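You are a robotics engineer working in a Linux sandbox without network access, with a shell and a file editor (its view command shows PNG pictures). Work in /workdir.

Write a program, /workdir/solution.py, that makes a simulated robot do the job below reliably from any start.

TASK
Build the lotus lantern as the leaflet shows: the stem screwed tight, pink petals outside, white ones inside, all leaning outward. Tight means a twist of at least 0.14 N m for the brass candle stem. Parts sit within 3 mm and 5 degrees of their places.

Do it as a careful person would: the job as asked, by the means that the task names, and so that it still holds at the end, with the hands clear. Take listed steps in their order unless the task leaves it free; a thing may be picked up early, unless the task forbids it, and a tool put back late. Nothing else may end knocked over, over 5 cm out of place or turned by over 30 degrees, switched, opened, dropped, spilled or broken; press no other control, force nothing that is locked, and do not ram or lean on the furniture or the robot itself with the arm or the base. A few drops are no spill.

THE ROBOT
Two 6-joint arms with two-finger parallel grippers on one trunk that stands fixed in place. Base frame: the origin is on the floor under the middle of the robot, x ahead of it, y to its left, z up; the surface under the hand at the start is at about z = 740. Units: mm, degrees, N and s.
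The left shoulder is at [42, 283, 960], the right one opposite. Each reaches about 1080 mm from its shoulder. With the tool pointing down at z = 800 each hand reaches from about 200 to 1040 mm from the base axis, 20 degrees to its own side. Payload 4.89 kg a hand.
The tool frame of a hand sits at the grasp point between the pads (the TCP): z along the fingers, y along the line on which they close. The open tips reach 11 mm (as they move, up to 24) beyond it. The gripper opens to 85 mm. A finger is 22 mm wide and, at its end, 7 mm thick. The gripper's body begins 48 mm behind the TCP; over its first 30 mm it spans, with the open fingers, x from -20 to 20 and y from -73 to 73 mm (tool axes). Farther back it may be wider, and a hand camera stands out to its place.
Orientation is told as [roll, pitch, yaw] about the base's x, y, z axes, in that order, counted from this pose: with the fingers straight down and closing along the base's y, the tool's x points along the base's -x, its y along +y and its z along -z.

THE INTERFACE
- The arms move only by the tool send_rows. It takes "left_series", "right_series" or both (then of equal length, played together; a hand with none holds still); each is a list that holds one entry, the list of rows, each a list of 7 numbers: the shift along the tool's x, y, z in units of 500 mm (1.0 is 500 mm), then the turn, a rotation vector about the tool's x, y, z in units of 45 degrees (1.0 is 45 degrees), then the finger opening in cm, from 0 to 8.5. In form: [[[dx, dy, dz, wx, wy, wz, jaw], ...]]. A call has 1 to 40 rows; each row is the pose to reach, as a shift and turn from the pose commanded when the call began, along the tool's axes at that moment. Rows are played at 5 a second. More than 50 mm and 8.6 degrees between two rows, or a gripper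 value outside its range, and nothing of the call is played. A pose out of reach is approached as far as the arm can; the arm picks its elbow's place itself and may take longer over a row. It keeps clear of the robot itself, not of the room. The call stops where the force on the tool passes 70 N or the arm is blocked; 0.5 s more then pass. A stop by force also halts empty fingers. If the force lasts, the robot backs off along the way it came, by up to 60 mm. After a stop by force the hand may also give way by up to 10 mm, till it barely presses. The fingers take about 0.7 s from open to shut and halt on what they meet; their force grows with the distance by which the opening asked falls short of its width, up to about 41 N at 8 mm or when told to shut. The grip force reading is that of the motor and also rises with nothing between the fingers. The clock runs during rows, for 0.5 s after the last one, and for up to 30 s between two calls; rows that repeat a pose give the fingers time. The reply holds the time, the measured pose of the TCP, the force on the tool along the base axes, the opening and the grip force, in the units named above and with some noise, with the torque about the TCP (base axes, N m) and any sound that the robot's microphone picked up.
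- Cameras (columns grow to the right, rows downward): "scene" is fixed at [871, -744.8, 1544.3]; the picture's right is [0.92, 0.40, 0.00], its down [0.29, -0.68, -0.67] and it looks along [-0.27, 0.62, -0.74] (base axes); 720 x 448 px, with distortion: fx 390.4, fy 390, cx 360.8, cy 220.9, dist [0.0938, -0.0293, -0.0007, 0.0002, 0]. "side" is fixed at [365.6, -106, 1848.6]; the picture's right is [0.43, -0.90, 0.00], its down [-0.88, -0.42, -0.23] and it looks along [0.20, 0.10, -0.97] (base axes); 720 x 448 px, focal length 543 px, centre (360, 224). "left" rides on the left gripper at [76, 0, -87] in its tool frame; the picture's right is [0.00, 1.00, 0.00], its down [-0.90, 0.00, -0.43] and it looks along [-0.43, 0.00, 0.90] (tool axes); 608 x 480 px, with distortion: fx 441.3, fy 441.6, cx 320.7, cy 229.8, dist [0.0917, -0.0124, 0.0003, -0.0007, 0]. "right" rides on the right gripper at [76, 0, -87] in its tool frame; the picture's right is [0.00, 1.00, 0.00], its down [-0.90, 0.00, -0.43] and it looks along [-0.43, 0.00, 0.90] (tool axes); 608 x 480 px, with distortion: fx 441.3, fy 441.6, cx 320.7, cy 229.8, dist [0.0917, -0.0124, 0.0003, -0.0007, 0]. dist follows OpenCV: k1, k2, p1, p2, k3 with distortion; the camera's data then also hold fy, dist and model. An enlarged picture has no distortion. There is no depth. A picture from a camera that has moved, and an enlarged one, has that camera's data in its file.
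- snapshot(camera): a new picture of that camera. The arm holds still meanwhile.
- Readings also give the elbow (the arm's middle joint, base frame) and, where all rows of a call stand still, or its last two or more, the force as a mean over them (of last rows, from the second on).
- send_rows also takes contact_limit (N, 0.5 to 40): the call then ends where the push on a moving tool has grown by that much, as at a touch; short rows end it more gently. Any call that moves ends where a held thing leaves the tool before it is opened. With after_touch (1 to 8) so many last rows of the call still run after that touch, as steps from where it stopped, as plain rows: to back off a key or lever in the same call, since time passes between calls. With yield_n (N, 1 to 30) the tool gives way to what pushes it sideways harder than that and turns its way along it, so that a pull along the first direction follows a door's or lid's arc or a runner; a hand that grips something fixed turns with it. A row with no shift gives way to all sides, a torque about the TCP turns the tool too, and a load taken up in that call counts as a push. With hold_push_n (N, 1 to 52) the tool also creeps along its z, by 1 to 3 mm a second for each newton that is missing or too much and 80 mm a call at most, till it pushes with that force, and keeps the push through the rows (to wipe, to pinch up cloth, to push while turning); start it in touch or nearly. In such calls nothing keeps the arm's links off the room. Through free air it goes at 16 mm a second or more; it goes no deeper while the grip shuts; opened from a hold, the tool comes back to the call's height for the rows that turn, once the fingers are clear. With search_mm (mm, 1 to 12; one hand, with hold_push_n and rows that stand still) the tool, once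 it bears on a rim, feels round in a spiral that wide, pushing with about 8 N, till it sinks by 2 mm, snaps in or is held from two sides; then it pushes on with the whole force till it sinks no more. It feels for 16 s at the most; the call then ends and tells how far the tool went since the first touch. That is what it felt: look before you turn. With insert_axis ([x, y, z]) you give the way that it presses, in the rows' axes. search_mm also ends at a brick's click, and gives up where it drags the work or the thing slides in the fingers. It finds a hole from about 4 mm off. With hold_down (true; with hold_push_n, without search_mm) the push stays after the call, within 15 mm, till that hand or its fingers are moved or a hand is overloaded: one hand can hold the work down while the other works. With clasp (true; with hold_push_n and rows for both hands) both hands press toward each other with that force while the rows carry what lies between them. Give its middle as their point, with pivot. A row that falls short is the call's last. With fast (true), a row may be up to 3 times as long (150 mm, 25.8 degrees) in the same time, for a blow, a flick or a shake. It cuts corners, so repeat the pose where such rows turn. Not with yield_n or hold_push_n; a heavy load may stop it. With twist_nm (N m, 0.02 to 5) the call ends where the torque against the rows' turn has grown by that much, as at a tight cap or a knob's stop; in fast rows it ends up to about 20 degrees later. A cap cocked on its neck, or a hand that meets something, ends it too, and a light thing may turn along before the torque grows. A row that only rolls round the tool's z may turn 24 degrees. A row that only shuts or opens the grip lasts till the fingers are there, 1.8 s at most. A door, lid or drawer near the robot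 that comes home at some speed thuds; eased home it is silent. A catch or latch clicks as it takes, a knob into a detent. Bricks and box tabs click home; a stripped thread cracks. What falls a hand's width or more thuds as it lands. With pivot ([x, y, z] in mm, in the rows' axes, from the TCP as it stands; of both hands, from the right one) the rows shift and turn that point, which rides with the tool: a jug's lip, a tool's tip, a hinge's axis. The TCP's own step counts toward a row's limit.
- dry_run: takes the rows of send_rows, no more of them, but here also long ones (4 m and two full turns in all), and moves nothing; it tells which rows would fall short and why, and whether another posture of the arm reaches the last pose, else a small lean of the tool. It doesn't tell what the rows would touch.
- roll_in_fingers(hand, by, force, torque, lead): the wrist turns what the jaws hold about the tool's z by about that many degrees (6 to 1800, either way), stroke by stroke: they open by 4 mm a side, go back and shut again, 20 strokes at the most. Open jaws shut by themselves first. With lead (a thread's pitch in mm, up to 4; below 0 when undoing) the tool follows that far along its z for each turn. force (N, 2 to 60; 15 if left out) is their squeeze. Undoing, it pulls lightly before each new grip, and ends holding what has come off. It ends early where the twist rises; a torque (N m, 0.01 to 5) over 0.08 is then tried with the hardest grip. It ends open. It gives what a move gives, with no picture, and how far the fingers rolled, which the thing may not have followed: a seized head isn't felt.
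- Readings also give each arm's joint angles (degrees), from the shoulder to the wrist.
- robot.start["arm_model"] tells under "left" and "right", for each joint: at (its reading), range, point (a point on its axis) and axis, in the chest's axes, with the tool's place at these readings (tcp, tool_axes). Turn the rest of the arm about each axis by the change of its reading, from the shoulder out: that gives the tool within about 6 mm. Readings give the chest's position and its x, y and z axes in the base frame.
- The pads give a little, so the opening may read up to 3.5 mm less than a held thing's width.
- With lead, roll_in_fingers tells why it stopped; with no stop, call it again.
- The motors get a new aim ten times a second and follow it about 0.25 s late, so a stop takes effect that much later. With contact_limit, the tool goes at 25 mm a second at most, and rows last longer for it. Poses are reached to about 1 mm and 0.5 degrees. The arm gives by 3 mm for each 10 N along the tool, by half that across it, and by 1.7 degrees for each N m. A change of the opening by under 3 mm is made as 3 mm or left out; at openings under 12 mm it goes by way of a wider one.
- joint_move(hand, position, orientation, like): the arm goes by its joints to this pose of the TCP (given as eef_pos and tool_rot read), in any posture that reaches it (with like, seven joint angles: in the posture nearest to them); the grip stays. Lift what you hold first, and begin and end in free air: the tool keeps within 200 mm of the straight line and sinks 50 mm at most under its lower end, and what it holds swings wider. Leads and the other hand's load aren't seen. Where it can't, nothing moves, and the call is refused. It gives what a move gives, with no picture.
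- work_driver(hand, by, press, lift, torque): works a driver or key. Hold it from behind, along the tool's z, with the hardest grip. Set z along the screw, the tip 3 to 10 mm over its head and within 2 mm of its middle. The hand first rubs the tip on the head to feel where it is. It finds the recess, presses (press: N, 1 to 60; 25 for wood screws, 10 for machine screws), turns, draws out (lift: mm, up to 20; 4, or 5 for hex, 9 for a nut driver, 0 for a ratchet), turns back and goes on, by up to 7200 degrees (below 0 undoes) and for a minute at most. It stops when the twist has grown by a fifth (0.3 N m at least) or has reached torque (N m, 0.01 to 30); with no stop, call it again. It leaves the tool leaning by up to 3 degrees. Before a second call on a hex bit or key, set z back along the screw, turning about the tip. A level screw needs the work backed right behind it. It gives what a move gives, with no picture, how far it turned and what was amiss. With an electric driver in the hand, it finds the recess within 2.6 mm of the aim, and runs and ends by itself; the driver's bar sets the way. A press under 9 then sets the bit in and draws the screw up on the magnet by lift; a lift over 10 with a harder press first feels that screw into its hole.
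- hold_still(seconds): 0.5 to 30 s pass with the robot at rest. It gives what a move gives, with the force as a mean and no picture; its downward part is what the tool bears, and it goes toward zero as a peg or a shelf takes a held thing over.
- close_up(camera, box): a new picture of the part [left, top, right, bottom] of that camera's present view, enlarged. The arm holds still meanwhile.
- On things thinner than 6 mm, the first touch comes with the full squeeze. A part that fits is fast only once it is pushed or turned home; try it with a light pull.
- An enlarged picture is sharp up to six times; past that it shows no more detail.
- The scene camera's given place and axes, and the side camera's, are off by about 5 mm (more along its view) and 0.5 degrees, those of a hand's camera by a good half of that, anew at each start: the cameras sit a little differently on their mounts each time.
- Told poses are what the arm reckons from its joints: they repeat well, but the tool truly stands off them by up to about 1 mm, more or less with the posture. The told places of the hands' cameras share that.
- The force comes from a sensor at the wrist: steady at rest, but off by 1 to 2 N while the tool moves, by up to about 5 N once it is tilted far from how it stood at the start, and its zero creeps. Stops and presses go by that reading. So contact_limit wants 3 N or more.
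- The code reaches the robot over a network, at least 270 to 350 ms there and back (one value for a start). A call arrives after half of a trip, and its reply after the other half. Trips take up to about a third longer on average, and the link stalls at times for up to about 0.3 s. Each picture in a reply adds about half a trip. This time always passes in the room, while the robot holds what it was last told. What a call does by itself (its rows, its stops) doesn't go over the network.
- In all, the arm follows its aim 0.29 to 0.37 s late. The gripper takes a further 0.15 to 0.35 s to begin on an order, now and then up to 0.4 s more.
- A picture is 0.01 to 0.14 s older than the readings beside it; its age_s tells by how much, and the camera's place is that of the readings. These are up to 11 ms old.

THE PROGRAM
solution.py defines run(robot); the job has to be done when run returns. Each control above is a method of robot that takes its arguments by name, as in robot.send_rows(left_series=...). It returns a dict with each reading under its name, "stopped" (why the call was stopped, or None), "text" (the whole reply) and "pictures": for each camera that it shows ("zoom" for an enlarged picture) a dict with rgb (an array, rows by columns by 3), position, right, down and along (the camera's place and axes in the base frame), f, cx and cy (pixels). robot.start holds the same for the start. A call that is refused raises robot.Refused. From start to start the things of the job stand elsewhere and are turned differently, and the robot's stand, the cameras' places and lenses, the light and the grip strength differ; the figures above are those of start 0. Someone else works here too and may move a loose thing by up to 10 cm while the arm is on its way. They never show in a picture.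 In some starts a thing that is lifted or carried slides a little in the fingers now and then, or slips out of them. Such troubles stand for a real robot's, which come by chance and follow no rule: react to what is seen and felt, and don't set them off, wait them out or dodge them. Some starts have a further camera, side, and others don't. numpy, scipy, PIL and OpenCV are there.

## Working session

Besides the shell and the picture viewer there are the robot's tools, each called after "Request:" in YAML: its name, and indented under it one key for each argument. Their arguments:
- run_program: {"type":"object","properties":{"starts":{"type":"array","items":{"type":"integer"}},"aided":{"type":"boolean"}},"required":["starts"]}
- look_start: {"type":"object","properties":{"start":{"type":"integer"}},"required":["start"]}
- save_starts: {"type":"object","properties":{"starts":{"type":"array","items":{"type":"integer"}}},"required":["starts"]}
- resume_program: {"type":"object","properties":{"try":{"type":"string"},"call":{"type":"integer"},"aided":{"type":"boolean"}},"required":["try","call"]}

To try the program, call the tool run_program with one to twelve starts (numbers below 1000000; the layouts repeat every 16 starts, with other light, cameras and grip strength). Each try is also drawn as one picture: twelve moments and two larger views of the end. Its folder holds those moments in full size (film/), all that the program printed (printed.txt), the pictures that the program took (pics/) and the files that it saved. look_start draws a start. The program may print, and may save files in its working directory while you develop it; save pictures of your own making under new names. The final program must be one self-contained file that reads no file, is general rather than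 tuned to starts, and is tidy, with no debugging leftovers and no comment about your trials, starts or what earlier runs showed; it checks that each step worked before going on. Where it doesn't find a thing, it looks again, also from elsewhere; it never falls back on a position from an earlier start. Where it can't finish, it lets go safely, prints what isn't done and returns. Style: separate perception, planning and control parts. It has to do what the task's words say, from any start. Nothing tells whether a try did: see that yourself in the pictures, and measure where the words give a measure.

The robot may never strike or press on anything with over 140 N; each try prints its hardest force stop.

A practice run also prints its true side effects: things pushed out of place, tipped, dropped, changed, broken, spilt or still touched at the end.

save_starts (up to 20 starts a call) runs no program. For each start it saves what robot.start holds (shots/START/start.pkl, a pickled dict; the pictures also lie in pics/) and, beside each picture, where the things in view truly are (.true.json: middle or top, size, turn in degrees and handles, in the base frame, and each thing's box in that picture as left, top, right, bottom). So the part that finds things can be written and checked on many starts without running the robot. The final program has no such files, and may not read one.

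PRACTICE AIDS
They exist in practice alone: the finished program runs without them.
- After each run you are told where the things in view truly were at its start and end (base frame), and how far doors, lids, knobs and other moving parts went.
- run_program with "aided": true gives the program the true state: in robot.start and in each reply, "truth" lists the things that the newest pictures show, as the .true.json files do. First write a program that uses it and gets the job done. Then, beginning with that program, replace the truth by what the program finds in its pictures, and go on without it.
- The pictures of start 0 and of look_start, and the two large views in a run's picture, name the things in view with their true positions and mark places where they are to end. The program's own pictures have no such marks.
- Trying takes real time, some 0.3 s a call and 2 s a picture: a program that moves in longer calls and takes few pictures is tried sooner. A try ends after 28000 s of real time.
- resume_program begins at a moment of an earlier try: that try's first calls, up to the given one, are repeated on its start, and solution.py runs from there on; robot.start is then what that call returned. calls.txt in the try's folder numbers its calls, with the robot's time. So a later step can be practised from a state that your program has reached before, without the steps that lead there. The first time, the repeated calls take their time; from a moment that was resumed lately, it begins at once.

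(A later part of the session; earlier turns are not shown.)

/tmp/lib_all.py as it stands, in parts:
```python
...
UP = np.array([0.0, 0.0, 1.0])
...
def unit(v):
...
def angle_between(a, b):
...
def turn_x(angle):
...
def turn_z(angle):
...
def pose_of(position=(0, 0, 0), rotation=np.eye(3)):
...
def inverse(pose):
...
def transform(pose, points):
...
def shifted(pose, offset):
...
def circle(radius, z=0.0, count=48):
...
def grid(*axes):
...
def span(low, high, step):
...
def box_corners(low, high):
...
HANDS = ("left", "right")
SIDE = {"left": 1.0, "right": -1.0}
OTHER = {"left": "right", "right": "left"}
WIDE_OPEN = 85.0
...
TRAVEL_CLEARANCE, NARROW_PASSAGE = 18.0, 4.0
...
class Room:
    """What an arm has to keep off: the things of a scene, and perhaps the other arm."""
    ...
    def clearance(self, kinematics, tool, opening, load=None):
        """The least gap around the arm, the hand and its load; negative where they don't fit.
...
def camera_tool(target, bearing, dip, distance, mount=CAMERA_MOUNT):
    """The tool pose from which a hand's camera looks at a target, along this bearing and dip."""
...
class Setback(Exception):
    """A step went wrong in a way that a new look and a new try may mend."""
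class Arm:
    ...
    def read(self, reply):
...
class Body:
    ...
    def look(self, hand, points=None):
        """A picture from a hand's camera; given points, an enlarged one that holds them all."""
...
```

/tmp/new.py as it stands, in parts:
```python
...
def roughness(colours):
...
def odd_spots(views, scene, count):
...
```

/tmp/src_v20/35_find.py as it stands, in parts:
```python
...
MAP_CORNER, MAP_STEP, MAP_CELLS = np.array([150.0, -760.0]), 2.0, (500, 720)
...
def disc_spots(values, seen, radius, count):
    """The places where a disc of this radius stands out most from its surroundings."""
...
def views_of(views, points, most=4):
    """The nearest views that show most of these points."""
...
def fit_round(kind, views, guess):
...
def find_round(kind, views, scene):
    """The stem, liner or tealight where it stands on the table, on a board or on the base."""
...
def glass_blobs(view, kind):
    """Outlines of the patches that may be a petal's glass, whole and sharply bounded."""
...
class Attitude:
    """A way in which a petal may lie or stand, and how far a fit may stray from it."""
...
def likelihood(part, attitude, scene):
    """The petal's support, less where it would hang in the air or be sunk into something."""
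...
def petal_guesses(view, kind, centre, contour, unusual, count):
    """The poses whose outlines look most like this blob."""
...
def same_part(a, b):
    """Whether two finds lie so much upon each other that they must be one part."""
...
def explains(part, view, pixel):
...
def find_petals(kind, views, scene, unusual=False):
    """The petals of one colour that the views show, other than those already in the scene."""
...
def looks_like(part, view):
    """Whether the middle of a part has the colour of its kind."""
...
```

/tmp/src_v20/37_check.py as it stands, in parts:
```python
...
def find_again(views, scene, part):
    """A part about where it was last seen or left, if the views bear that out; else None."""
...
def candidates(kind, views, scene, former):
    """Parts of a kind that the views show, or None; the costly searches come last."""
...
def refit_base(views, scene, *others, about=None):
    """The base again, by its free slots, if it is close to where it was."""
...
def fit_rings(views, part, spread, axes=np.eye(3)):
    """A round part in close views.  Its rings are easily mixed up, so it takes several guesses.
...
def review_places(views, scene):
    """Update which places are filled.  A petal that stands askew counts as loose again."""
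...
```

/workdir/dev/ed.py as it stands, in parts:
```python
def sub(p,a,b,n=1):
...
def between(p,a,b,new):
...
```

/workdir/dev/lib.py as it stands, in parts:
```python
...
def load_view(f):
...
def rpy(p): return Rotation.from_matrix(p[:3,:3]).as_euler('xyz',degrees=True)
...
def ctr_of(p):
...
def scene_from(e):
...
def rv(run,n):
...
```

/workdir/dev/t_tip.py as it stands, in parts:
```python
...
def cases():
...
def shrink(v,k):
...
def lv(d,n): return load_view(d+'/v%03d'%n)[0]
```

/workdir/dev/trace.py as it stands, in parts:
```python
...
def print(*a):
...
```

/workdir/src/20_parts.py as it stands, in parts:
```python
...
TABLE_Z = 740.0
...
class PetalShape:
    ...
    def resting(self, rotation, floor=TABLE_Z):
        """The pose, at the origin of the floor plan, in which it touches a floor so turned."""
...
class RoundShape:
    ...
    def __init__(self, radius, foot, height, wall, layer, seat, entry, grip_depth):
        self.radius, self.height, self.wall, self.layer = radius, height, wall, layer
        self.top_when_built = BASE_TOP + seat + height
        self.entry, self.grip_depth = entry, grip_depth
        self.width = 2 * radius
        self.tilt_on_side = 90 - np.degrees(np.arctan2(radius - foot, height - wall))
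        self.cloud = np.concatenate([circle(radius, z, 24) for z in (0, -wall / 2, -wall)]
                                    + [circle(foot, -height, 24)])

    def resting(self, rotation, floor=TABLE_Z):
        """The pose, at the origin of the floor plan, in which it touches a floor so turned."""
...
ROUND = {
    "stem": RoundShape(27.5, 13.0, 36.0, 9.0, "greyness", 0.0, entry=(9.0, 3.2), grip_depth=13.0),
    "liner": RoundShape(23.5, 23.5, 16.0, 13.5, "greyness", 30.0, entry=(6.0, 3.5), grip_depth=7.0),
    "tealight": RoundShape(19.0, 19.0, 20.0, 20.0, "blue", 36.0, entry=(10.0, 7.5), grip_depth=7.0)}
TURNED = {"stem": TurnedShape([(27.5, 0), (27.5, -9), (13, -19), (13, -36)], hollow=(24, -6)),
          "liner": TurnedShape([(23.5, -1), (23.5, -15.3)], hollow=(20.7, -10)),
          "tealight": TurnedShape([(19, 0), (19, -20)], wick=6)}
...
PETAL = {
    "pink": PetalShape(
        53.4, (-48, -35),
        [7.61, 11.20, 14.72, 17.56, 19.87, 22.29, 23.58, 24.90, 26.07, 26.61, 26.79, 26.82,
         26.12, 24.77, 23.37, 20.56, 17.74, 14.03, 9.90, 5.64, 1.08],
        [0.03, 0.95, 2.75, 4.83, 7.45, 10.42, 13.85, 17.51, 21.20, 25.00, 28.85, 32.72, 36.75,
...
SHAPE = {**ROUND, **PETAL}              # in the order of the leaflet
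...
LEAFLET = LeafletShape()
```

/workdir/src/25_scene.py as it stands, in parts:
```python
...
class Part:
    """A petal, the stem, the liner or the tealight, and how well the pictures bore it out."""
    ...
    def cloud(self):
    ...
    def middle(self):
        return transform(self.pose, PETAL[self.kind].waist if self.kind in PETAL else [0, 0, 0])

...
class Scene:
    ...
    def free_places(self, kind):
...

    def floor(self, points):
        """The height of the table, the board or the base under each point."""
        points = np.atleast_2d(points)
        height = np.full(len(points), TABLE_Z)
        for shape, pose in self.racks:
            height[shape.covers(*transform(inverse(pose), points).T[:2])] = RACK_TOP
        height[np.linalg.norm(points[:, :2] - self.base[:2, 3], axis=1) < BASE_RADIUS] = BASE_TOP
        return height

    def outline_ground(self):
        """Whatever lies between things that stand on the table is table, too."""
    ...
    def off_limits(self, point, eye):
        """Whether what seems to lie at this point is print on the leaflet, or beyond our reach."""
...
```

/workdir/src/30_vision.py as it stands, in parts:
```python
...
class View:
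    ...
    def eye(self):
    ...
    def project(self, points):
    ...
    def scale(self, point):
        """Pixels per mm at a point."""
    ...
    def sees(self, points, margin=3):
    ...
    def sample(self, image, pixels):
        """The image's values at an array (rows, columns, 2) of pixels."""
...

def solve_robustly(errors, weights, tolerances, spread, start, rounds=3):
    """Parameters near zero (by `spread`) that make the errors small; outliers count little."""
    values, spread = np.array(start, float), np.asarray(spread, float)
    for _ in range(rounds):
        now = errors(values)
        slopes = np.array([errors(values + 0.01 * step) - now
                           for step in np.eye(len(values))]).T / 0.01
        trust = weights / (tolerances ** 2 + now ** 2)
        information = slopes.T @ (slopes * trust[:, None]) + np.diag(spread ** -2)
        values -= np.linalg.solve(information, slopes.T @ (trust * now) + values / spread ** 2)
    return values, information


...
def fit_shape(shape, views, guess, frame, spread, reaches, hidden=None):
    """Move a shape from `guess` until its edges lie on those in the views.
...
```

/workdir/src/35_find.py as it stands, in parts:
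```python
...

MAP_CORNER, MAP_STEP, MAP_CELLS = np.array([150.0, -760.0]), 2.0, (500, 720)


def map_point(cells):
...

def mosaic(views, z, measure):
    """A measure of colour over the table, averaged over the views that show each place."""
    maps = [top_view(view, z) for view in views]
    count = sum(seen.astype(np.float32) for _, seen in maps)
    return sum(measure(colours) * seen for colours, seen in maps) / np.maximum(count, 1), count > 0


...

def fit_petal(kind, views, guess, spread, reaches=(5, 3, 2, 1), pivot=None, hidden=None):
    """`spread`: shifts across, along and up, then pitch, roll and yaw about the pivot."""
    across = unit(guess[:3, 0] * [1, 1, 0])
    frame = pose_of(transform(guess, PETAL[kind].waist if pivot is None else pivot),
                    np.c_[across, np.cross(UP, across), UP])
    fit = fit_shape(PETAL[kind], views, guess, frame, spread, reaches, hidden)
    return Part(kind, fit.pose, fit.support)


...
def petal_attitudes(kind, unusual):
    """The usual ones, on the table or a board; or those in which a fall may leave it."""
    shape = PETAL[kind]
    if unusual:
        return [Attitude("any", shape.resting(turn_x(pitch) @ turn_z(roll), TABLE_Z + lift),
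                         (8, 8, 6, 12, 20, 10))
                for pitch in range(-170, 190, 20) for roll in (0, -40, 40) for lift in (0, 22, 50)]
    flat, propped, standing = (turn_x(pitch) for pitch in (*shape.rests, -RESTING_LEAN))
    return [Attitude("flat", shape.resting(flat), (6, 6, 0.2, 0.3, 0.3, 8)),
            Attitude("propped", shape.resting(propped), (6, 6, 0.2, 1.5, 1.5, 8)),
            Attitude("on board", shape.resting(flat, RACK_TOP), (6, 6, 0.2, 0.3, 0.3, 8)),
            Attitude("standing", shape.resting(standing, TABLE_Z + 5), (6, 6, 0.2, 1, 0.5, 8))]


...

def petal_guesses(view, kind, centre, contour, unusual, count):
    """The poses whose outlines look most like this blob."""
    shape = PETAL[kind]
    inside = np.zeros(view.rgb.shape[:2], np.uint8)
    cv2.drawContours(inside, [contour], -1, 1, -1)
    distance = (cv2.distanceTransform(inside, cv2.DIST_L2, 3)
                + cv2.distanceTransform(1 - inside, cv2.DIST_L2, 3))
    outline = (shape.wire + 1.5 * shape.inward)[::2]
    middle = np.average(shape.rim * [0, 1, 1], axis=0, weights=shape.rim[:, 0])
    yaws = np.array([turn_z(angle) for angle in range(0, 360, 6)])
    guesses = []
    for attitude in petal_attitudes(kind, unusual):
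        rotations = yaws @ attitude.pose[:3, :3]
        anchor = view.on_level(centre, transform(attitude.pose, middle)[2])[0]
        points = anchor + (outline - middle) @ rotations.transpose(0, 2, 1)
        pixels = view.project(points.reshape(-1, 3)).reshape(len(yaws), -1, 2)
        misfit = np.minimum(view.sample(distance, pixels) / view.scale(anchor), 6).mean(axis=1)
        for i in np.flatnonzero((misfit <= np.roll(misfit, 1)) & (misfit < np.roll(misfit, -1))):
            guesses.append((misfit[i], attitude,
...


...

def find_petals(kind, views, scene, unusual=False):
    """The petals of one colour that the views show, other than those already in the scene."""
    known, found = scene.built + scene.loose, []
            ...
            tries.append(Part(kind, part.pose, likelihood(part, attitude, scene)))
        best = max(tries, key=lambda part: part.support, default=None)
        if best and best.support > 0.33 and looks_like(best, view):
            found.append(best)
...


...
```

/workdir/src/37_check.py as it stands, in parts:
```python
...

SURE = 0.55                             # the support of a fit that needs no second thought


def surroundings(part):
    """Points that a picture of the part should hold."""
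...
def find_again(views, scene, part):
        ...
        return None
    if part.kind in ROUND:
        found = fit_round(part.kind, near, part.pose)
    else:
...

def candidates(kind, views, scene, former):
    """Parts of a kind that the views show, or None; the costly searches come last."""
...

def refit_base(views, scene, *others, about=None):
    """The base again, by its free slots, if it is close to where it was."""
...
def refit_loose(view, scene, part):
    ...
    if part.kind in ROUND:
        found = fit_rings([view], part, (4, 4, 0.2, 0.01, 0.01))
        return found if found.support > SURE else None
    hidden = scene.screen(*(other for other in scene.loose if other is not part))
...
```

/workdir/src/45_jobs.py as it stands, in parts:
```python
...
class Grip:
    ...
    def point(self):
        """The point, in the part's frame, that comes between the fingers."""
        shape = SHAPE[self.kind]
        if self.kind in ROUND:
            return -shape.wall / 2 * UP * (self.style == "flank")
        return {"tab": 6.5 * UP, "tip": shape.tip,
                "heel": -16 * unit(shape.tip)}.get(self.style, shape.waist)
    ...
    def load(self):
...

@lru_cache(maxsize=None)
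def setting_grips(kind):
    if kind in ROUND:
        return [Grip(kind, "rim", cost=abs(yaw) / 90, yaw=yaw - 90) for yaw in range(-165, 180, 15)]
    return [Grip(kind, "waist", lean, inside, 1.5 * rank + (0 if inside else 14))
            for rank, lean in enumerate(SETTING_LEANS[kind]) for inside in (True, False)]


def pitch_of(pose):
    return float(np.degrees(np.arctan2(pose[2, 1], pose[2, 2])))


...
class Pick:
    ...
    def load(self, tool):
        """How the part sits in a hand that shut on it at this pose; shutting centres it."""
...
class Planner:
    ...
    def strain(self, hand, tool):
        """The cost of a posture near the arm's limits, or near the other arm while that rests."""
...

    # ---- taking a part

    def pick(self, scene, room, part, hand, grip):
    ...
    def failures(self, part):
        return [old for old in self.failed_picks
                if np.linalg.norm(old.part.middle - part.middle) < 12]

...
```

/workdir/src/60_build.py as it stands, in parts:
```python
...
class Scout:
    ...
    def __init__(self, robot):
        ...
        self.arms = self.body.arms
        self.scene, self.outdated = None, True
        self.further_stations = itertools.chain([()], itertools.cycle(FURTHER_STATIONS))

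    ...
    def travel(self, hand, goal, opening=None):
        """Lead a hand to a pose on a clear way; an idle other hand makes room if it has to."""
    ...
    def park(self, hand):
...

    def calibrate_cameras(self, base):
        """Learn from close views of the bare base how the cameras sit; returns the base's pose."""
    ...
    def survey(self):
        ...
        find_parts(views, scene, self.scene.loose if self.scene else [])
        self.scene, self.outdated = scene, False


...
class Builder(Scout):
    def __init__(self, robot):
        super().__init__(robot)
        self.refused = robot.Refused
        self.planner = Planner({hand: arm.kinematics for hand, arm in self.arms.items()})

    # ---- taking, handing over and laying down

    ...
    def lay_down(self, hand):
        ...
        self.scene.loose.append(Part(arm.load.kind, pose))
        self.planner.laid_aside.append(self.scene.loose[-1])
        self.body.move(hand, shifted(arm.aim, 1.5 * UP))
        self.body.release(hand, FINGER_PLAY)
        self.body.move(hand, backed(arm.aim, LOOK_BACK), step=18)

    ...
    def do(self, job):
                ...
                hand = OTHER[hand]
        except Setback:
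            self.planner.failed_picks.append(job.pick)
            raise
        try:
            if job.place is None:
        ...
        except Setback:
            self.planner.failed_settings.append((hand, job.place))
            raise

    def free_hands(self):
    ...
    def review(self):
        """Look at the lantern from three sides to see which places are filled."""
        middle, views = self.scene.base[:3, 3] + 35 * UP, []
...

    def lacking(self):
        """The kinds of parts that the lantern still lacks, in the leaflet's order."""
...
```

```bash
cd /workdir; cat > /tmp/e.py <<'E'
exec(open('/workdir/dev/ed.py').read())
# ---- vision
sub('src/30_vision.py','''def solve_robustly(''','''def edge_strengths(view, slopes, shape, pose, shifts):
    """For each shift from a pose, how clearly (-1 to 1) each visible edge point shows."""
    edges = shape.edges(transform(inverse(pose), view.eye))
    points, beside = (transform(pose, edges.points + step * edges.brighter) for step in (0, 0.1))
    usable = edges.visible & view.sees(points)
    if not usable.any():
        return np.zeros((len(shifts), 0))
    pixels = view.project(points[usable])
    x, y = unit(view.project(beside[usable]) - pixels).T
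    moves = view.project(pose[:3, 3] + shifts) - view.project(pose[:3, 3])
    xx, xy, yy = np.moveaxis(view.sample(slopes, pixels + moves[:, None]), 2, 0)
    return ((xx - yy) * (x * x - y * y) + 4 * xy * x * y) / (xx + yy + 2.2)


def solve_robustly(''')
# ---- scene
sub('src/25_scene.py','''    def floor(self, points):''','''    def missing(self, kind):
        """How many parts of a kind are neither in the lantern nor known to lie about."""
        return max(0, len(self.free_places(kind)) - sum(part.kind == kind for part in self.loose))

    def floor(self, points):''')
sub('src/25_scene.py','''        return transform(self.pose, PETAL[self.kind].waist if self.kind in PETAL else [0, 0, 0])''',
'''        return transform(self.pose, SHAPE[self.kind].waist)''')
sub('src/20_parts.py','''        self.width = 2 * radius
''','''        self.width, self.waist = 2 * radius, -wall / 2 * UP
''')
sub('src/45_jobs.py','''        shape = SHAPE[self.kind]
        if self.kind in ROUND:
            return -shape.wall / 2 * UP * (self.style == "flank")
''','''        shape = SHAPE[self.kind]
        if self.kind in ROUND:
            return shape.waist * (self.style == "flank")
''')
# ---- find
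sub('src/35_find.py','''def mosaic(views, z, measure):''','''def roughness(colours):
    image = np.log(colours + 0.2)
    steps = np.hypot(cv2.Sobel(image, -1, 1, 0), cv2.Sobel(image, -1, 0, 1)).mean(axis=2)
    return steps / (steps + 0.3)


def mosaic(views, z, measure):''')
sub('src/35_find.py','''def fit_petal(kind, views''','''def odd_spots(views, scene, radius, count):
    """Places where the views show something of this size that is none of the known parts."""
    def paint(points, margin, value):
        points = (points[:, None, :2] + circle(margin, count=12)[:, :2]).reshape(-1, 2)
        cells = np.int32((points - MAP_CORNER) / MAP_STEP)
        cv2.fillConvexPoly(unknown, cv2.convexHull(cells[:, ::-1].copy()), value)

    values, seen = mosaic(views, TABLE_Z + 18, roughness)
    unknown = np.zeros(seen.shape, np.uint8)
    paint(scene.ground[:, 0], 60, 1)
    for part in scene.built + scene.loose:
        paint(part.cloud, 7, 0)
    if scene.leaflet is not None:
        paint(transform(scene.leaflet, box_corners([0, -LEAFLET.HALF_WIDTH, 0],
                                                   [LEAFLET.DEPTH, LEAFLET.HALF_WIDTH, 0])), 6, 0)
    return [np.r_[spot, TABLE_Z + 18] for spot in disc_spots(values * unknown, seen, radius, count)]


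def fit_turned(views, part):
    """A round part in any attitude; one that stands on an end is taken to stand straight."""
    free = 3.0 if abs(part.pose[2, 2]) < 0.95 else 0.01
    fit = fit_shape(TURNED[part.kind], views, part.pose, pose_of(part.middle),
                    (3, 3, 2, free, free, 2 * free), (4, 3, 2, 1, 0.6))
    return Part(part.kind, fit.pose, fit.support)


def turned_guesses(kind, views, spot, floor):
    """The poses round a spot, upright, upside down or on its side, that suit a round part best."""
    shape, step = ROUND[kind], 3.2 / views[0].scale(spot)
    shifts = grid(span(-20, 20, step), span(-20, 20, step), [0])
    blurred = [cv2.GaussianBlur(view.slopes, (0, 0), 1.6) for view in views]
    guesses = []
    for rotation in [np.eye(3), turn_x(180)] + [turn_z(yaw) @ turn_x(shape.tilt_on_side)
                                                for yaw in range(0, 360, 12)]:
        pose = shape.resting(rotation, floor)
        pose = shifted(pose, (spot - Part(kind, pose).middle) * [1, 1, 0])
        scores = np.hstack([edge_strengths(view, slopes, TURNED[kind], pose, shifts)
                            for view, slopes in zip(views, blurred)]).sum(axis=1)
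        guesses.append((scores.max(), Part(kind, shifted(pose, shifts[scores.argmax()]))))
    return [guess for _, guess in sorted(guesses, key=lambda guess: -guess[0])[:6]]


def find_turned(kind, views, scene):
    """The stem, liner or tealight in close views from several sides, however it lies."""
    best, most_proof = None, 10.0 * len(views)
    for spot in odd_spots(views, scene, ROUND[kind].radius + 3, 3):
        for guess in turned_guesses(kind, views, spot, scene.floor(spot)[0]):
            part = fit_turned(views, guess)
            strengths = np.hstack([edge_strengths(view, view.slopes, TURNED[kind], part.pose,
                                                  np.zeros((1, 3))) for view in views])
            proof = np.sum(strengths - 0.33)
            if proof > most_proof and any(looks_like(part, view) for view in views):
                best, most_proof = part, proof
    return best


def fit_petal(kind, views''')
between('src/35_find.py','def find_petals(kind','''        best = max(tries, key=lambda part: part.support, default=None)
        if best and best.support > 0.33''','''def find_petals(kind, views, scene, thorough=False):
    """The petals of one colour that the views show, other than those already in the scene."""
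    known, found = scene.built + scene.loose, []
    blobs = [(view, *blob) for view in views for blob in glass_blobs(view, kind)]
    blobs.sort(key=lambda blob: np.linalg.norm(blob[1] - blob[0].centre) / blob[0].focal[0])
    for view, centre, spot, contour in blobs:
        sure = known + [part for part in found if part.support > SURE]
        if scene.off_limits(spot, view.eye) or any(explains(part, view, centre) for part in sure):
            continue
        guesses = petal_guesses(view, kind, centre, contour, usual_attitudes(kind), 7)
        if thorough:
            guesses += petal_guesses(view, kind, centre, contour, fallen_attitudes(kind), 12)
        tries = []
        for attitude, guess in guesses:
            near = views_of(views, transform(guess, PETAL[kind].cloud[::4]), 3 + thorough) or [view]
            part = fit_petal(kind, near, guess, attitude.spread,
                             pivot=None if attitude.name == "any" else np.zeros(3))
            tries.append(Part(kind, part.pose, likelihood(part, attitude, scene)))
''')
between('src/35_find.py','''@lru_cache(maxsize=None)
def petal_attitudes''','''    flat, propped, standing =''','''@lru_cache(maxsize=None)
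def fallen_attitudes(kind):
    return [Attitude("any", PETAL[kind].resting(turn_x(pitch) @ turn_z(roll), TABLE_Z + lift),
                     (8, 8, 6, 12, 20, 10))
            for pitch in range(-170, 190, 20) for roll in (0, -40, 40) for lift in (0, 22, 50)]


@lru_cache(maxsize=None)
def usual_attitudes(kind):
    shape = PETAL[kind]
''')
sub('src/35_find.py','def petal_guesses(view, kind, centre, contour, unusual, count):','def petal_guesses(view, kind, centre, contour, attitudes, count):')
sub('src/35_find.py','for attitude in petal_attitudes(kind, unusual):','for attitude in attitudes:')
sub('src/35_find.py','''MAP_CORNER, MAP_STEP, MAP_CELLS = np.array([150.0, -760.0]), 2.0, (500, 720)
''','''MAP_CORNER, MAP_STEP, MAP_CELLS = np.array([150.0, -760.0]), 2.0, (500, 720)
SURE, DOUBTFUL = 0.55, 0.48             # the support of a fit that needs no, or a, second thought
''')
sub('src/37_check.py','''SURE = 0.55                             # the support of a fit that needs no second thought


''','')
sub('src/37_check.py','''    if part.kind in ROUND:
        found = fit_round(part.kind, near, part.pose)''','''    if part.tipped:
        found = fit_turned(near, part)
    elif part.kind in ROUND:
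        found = fit_round(part.kind, near, part.pose)''')
between('src/37_check.py','def candidates(kind','def refit_base(','''def candidates(kind, views, scene, former, thorough):
    """Parts of a kind that the views show, or None."""
    if kind in PETAL:
        yield from find_petals(kind, views, scene, thorough)
    else:
        yield find_turned(kind, views, scene) if thorough else find_round(kind, views, scene)
    for part in former:
        if part.kind == kind and not any(same_part(part, other) for other in scene.loose):
            yield find_again(views, scene, part)


def find_parts(views, scene, former=(), thorough=False):
    """Add the missing parts to a scene; `former` are hints.

    A thorough search also tries the attitudes that a fall may end in; it needs close views."""
    for kind in SHAPE:
        new = (part for part in candidates(kind, views, scene, former, thorough) if part
               and not any(same_part(part, other) for other in scene.built + scene.loose))
        for part in itertools.islice(new, scene.missing(kind)):
            scene.loose.append(part)
    scene.outline_ground()


def suspect_spots(views, scene, last_trouble):
    """Where missing parts may lie, the likeliest place first; no two lie close together."""
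    spots = odd_spots(views, scene, 25, 12)
    if last_trouble is not None:
        spots.insert(4, np.r_[last_trouble[:2], TABLE_Z + 18])
        ranks = np.arange(len(spots)) + np.linalg.norm(spots - spots[4], axis=1) / 20
        spots = [spots[i] for i in np.argsort(ranks)]
    return [spot for i, spot in enumerate(spots)
            if all(np.linalg.norm(spot - other) > 45 for other in spots[:i])]


''')
sub('src/37_check.py','''        found = fit_rings([view], part, (4, 4, 0.2, 0.01, 0.01))
''','''        found = (fit_turned([view], part) if part.tipped
                 else fit_rings([view], part, (4, 4, 0.2, 0.01, 0.01)))
''')
# ---- planner
sub('src/45_jobs.py','''    # ---- taking a part
''','''    def viewpoints(self, scene, spot, distance):
        """A hand, and poses from which its camera sees a spot from sides that lie far apart."""
        room = Room(scene)
        around = [camera_tool(spot, bearing, 54, distance) for bearing in range(-135, 136, 15)]
        tools = {hand: [tool for tool in around if self.strain(hand, tool) < 3 and room.clearance(
            self.kinematics[hand], tool, WIDE_OPEN) > TRAVEL_CLEARANCE] for hand in HANDS}
        hand = max(HANDS, key=lambda hand: len(tools[hand]) + SIDE[hand] * spot[1] / 100)
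        chosen = np.linspace(0, len(tools[hand]) - 1, min(4, len(tools[hand])))
        return hand, [tools[hand][round(i)] for i in chosen]

    # ---- taking a part
''')
sub('src/45_jobs.py','''        return [old for old in self.failed_picks
                if np.linalg.norm(old.part.middle - part.middle) < 12]''','''        return [old for old in self.failed_picks if old.part.kind == part.kind
                and (part.kind in ROUND or np.linalg.norm(old.part.middle - part.middle) < 12)]''')
# ---- control
sub('src/60_build.py','''        self.scene, self.outdated = None, True
''','''        self.planner = Planner({hand: arm.kinematics for hand, arm in self.arms.items()})
        self.scene, self.outdated, self.last_trouble = None, True, None
''')
sub('src/60_build.py','''        self.refused = robot.Refused
        self.planner = Planner({hand: arm.kinematics for hand, arm in self.arms.items()})
''','''        self.refused = robot.Refused
''')
sub('src/60_build.py','''    def calibrate_cameras(self, base):''','''    def look_round(self, spot, reach, distance):
        """Close pictures, from several sides, of all that lies within reach of a spot."""
        hand, tools = self.planner.viewpoints(self.scene, spot, distance)
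        if not tools:
            raise Setback("no camera gets close enough for a second look")
        self.park(OTHER[hand])
        views = []
        for tool in tools:
            self.travel(hand, tool, WIDE_OPEN)
            views.append(self.body.look(hand, spot + np.r_[circle(reach, -25), circle(reach, 35)]))
        self.park(hand)
        return views

    def look_closer(self, views):
        """Look round doubtful finds, and wherever the views hint at a part that is missing."""
        scene = self.scene
        for part in list(scene.loose):
            if part.support < DOUBTFUL or self.planner.failures(part):
                close_views = self.look_round(part.middle, 85, 260)
                scene.loose.remove(part)
                find_parts(close_views, scene, [part], thorough=True)
        for spot in suspect_spots(views, scene, self.last_trouble)[:3]:
            if any(map(scene.missing, SHAPE)):
                find_parts(self.look_round(spot, 85, 260), scene, thorough=True)

    def calibrate_cameras(self, base):''')
sub('src/60_build.py','''        self.scene, self.outdated = scene, False
''','''        self.scene = scene
        self.look_closer(views)
        self.outdated = False
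''')
between('src/60_build.py','''        """Look at the lantern from three sides''','''    def lacking(self):''','''        """Look at the lantern from all sides to see which places are filled."""
        review_places(self.look_round(self.scene.base[:3, 3] + 30 * UP, 135, 340), self.scene)

''')
sub('src/60_build.py','''        except Setback:
            self.planner.failed_picks.append(job.pick)
            raise''','''        except Setback:
            self.planner.failed_picks.append(job.pick)
            self.last_trouble = self.arms[hand].tool[:3, 3]
            raise''')
sub('src/60_build.py','''            self.planner.failed_settings.append((hand, job.place))
''','''            self.planner.failed_settings.append((hand, job.place))
            self.last_trouble = self.arms[hand].tool[:3, 3]
''')
sub('src/60_build.py','''        self.planner.laid_aside.append(self.scene.loose[-1])
''','''        self.planner.laid_aside.append(self.scene.loose[-1])
        if arm.load.kind in ROUND:
            self.outdated, self.last_trouble = True, pose[:3, 3]
''')
E
python3 /tmp/e.py; grep -n "\.middle" src/*.py | grep -v petal | cut -c1-150; cat > /tmp/a.py <<'E'
exec(open('/workdir/dev/t_tip.py').read())
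def ctr(p): return p.pose[:3,3]-p.pose[:3,2]*SHAPE[p.kind].height/2
def show(p,c): return 'None' if p is None else '%.2f d%.0f a%.0f'%(p.support,np.linalg.norm(ctr(p)-c['t']['centre']),angle_between(p.pose[:3,2],c['pose'][:3,2]))
for c in cases():
    C=np.array(c['t']['centre']); t0=time.time()
    vs=[lv(c['d'],n) for n in c['views']]; vs=[shrink(v,2.2/v.scale(C)) for v in vs]
    sc=scene_from(load_view(c['d']+'/v%03d'%c['views'][0])[1]); sc.loose=[p for p in sc.loose if p.kind!=c['kind']]
    print(c['d'][-8:],c['kind'],c['t']['tilt'],'close:',[show(find_turned(k,vs[-4:],sc),c) for k in ROUND],'%.1fs'%(time.time()-t0))
    if c['survey']:
        vs=[lv(c['d'],n) for n in c['survey']]
        sc=scene_from(load_view(c['d']+'/v%03d'%c['survey'][0])[1]); sc.loose=[p for p in sc.loose if p.kind!=c['kind']]
        print('     survey',show(find_round(c['kind'],vs,sc),c),[[int(np.linalg.norm((s-C)[:2])) for s in suspect_spots(vs,sc,lt)[:4]] for lt in (None,C+[40,40,0])])
for ns in (range(20,30),range(33,43)):
    vs=[rv(78,n)[0] for n in ns]; sc=rv(78,30)[2]; C=np.array([530,101,759.])
    print(78,[[int(np.linalg.norm((s-C)[:2])) for s in suspect_spots(vs,sc,lt)[:4]] for lt in (None,np.array([544,117,800]))])
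vs=[rv(77,n)[0] for n in range(150,160)]; sc=rv(77,160)[2]; sc.loose=[]
t0=time.time()
for th in (False,True):
    for p in find_petals('white',vs,sc,th): print(th,'%.2f'%p.support,ctr_of(p),rpy(p.pose),time.time()-t0)
vs=[rv(77,n)[0] for n in (160,171,182)]; vs=[shrink(v,2.2/v.scale(np.array([571,-284,752]))) for v in vs]
for p in find_petals('white',vs,sc,True): print(th,'%.2f'%p.support,ctr_of(p),rpy(p.pose),time.time()-t0)
E
OMP_NUM_THREADS=1 python3 /tmp/a.py
```

```text
src/25_scene.py:75:                  *([part.middle, part.pose[:3, 3]] for part in self.loose if part.support > 0.45),
src/35_find.py:264:    fit = fit_shape(TURNED[part.kind], views, part.pose, pose_of(part.middle),
src/35_find.py:278:        pose = shifted(pose, (spot - Part(kind, pose).middle) * [1, 1, 0])
src/35_find.py:404:    return depth > 6 * view.scale(part.middle)
src/37_check.py:7:    return part.middle + 1.2 * (part.cloud - part.middle)
src/37_check.py:103:    frame = pose_of(part.middle, part.pose[:3, :3])
src/37_check.py:129:        frame = pose_of(part.middle, part.pose[:3, :3])
src/45_jobs.py:162:                   distance * unit((part.middle - tab) * [1, 1, 0]))
src/45_jobs.py:229:                and (part.kind in ROUND or np.linalg.norm(old.part.middle - part.middle) < 12)]
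src/45_jobs.py:304:        detour = np.linalg.norm(spots - pick.part.middle, axis=1) + from_lantern
src/45_jobs.py:325:                way = np.linalg.norm(scene.seat(place)[:3, 3] - part.middle) / 150
src/45_jobs.py:352:        return [-np.linalg.norm(part.middle - scene.base[:3, 3]) / 200 - doubt / 5
src/45_jobs.py:386:        rest = shifted(rest, -Part(load.kind, rest).middle * [1, 1, 0])
src/45_jobs.py:449:                    or scene.inset(stages[-1].middle) < -25):
src/60_build.py:103:                close_views = self.look_round(part.middle, 85, 260)
1_start0 stem 62 close: ['None', 'None', 'None'] 4.9s
     survey None [[409, 391, 20, 467], [56, 20, 409, 295]]
1_start0 tealight 90 close: ['None', 'None', '0.77 d1 a1'] 5.4s
     survey None [[6, 448, 301, 534], [6, 56, 301, 448]]
1_start0 stem 180 close: ['0.83 d1 a0', 'None', 'None'] 5.3s
_start22 liner 87 close: ['None', '0.70 d1 a0', 'None'] 4.6s
     survey None [[5, 292, 87, 455], [5, 56, 87, 175]]
_start22 tealight 90 close: ['None', 'None', 'None'] 3.8s
     survey None [[8, 356, 129, 389], [8, 56, 129, 141]]
1_start3 stem 62 close: ['None', 'None', 'None'] 4.2s
     survey None [[232, 340, 298, 12], [56, 12, 187, 298]]
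1_start3 liner 0 close: ['None', '0.75 d1 a0', 'None'] 4.6s
     survey 0.78 d1 a0 [[487, 443, 308, 5], [56, 5, 182, 308]]
1_start3 tealight 90 close: ['None', 'None', 'None'] 4.8s
     survey None [[3, 505, 370, 232], [3, 56, 232, 198]]
1_start3 stem 180 close: ['0.91 d1 a0', 'None', 'None'] 4.9s
     survey None [[209, 9, 318, 280], [56, 9, 209, 178]]
1_start3 tealight 180 close: ['None', 'None', 'None'] 5.6s
     survey 0.96 d1 a180 [[499, 239, 541, 379], [56, 239, 194, 379]]
78 [[6, 373, 200, 362], [6, 200, 373, 214]]
78 [[6, 194, 373, 362], [6, 194, 164, 240]]
False 0.43 [ 584.54 -293.23  752.22] [  90.68    2.35 -100.88] 1.727721929550171
True 0.64 [ 569.83 -291.42  754.16] [-89.54  -0.55 -95.93] 6.427702903747559
True 0.36 [472.79 468.31 831.42] [-155.7   -27.52 -105.39] 6.42828106880188
True 0.76 [ 570.17 -291.78  752.73] [-89.91  -1.97 -95.41] 7.144495487213135
```

```bash
cd /workdir && ls -la . src dev && wc -l src/*.py && cat dev/build.sh
```

```text
.:
total 176
drwxr-xr-x 11 agent agent   4096 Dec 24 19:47 .
drwxr-xr-x 22 root  root    4096 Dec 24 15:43 ..
drwx------  3 agent agent   4096 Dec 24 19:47 .config
drwxr-xr-x  2 agent agent   4096 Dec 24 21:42 __pycache__
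drwxr-xr-x  2 agent agent   4096 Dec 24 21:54 dev
drwxr-xr-x  2 agent agent   4096 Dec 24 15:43 pics
drwxr-xr-x 66 agent agent   4096 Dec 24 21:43 runs
drwxr-xr-x 18 agent agent   4096 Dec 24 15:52 shots
-rw-r--r--  1 agent agent 135008 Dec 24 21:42 solution.py
drwxr-xr-x  2 agent agent   4096 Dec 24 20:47 src
drwxr-xr-x  3 agent agent   4096 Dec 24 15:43 start0
drwxr-xr-x  2 agent agent   4096 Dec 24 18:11 v

dev:
total 172
drwxr-xr-x  2 agent agent 4096 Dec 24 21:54 .
drwxr-xr-x 11 agent agent 4096 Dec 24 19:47 ..
-rw-r--r--  1 agent agent 2797 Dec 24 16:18 basefit.py
-rwxr-xr-x  1 agent agent  313 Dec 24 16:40 build.sh
-rw-r--r--  1 agent agent 2434 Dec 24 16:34 dims.py
-rw-r--r--  1 agent agent 1506 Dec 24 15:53 e1.py
-rw-r--r--  1 agent agent 1627 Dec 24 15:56 e2.py
-rw-r--r--  1 agent agent 2683 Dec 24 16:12 e3.py
-rw-r--r--  1 agent agent 1002 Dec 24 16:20 e4.py
-rw-r--r--  1 agent agent  676 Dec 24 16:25 e5.py
-rw-r--r--  1 agent agent  296 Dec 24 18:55 ed.py
-rw-r--r--  1 agent agent 2190 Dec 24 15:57 explib.py
-rw-r--r--  1 agent agent 5222 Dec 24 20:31 lib.py
-rw-r--r--  1 agent agent  631 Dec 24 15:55 mont.py
-rw-r--r--  1 agent agent 1020 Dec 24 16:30 ortho.py
-rw-r--r--  1 agent agent  763 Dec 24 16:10 pink.pkl
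-rw-r--r--  1 agent agent  763 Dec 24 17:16 pink2.pkl
-rw-r--r--  1 agent agent 6542 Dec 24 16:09 shapefit.py
-rw-r--r--  1 agent agent 4394 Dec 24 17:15 shapefit2.py
-rw-r--r--  1 agent agent 1720 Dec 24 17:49 t_find.py
-rw-r--r--  1 agent agent 1270 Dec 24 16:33 t_kin.py
-rw-r--r--  1 agent agent 3823 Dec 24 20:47 t_mock.py
-rw-r--r--  1 agent agent 1694 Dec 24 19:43 t_plan.py
-rw-r--r--  1 agent agent  938 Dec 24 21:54 t_tip.py
-rw-r--r--  1 agent agent 4963 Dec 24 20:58 trace.py
-rw-r--r--  1 agent agent  763 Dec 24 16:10 white.pkl
-rw-r--r--  1 agent agent  763 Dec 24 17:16 white2.pkl
-rw-r--r--  1 agent agent 1611 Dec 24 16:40 x1.py
-rw-r--r--  1 agent agent 2999 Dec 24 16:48 x2.py
-rw-r--r--  1 agent agent 2722 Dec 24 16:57 x3.py
-rw-r--r--  1 agent agent 4483 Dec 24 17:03 x4.py
-rw-r--r--  1 agent agent 1748 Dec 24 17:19 x5.py
-rw-r--r--  1 agent agent 2501 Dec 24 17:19 x6.py
-rw-r--r--  1 agent agent  984 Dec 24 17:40 x7.py
-rw-r--r--  1 agent agent 1074 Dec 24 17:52 x8.py
-rw-r--r--  1 agent agent 4219 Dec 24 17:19 xl.py
-rw-r--r--  1 agent agent 2312 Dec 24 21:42 y1.py

src:
total 164
drwxr-xr-x  2 agent agent  4096 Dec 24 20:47 .
drwxr-xr-x 11 agent agent  4096 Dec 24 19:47 ..
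-rw-r--r--  1 agent agent  3887 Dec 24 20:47 00_head.py
-rw-r--r--  1 agent agent  6445 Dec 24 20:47 10_robot.py
-rw-r--r--  1 agent agent 15492 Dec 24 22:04 20_parts.py
-rw-r--r--  1 agent agent  4712 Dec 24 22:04 25_scene.py
-rw-r--r--  1 agent agent 11022 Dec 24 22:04 30_vision.py
-rw-r--r--  1 agent agent 21291 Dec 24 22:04 35_find.py
-rw-r--r--  1 agent agent  8650 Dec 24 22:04 37_check.py
-rw-r--r--  1 agent agent  8844 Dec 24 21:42 40_room.py
-rw-r--r--  1 agent agent 25746 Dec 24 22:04 45_jobs.py
-rw-r--r--  1 agent agent  7885 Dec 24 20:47 50_body.py
-rw-r--r--  1 agent agent 22696 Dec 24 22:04 60_build.py
   139 src/00_head.py
   128 src/10_robot.py
   297 src/20_parts.py
   109 src/25_scene.py
   227 src/30_vision.py
   444 src/35_find.py
   189 src/37_check.py
   190 src/40_room.py
   516 src/45_jobs.py
   179 src/50_body.py
   486 src/60_build.py
  2904 total
#!/bin/bash
# usage: dev/build.sh [extra files] -> solution.py
cd /workdir
python3 - "$@" <<'P'
import glob,sys
parts=[open(f).read().strip('\n') for f in sorted(glob.glob('src/*.py'))+sys.argv[1:]]
open('solution.py','w').write('\n\n\n'.join(parts)+'\n')
P
python3 -m py_compile solution.py && wc -l solution.py
```

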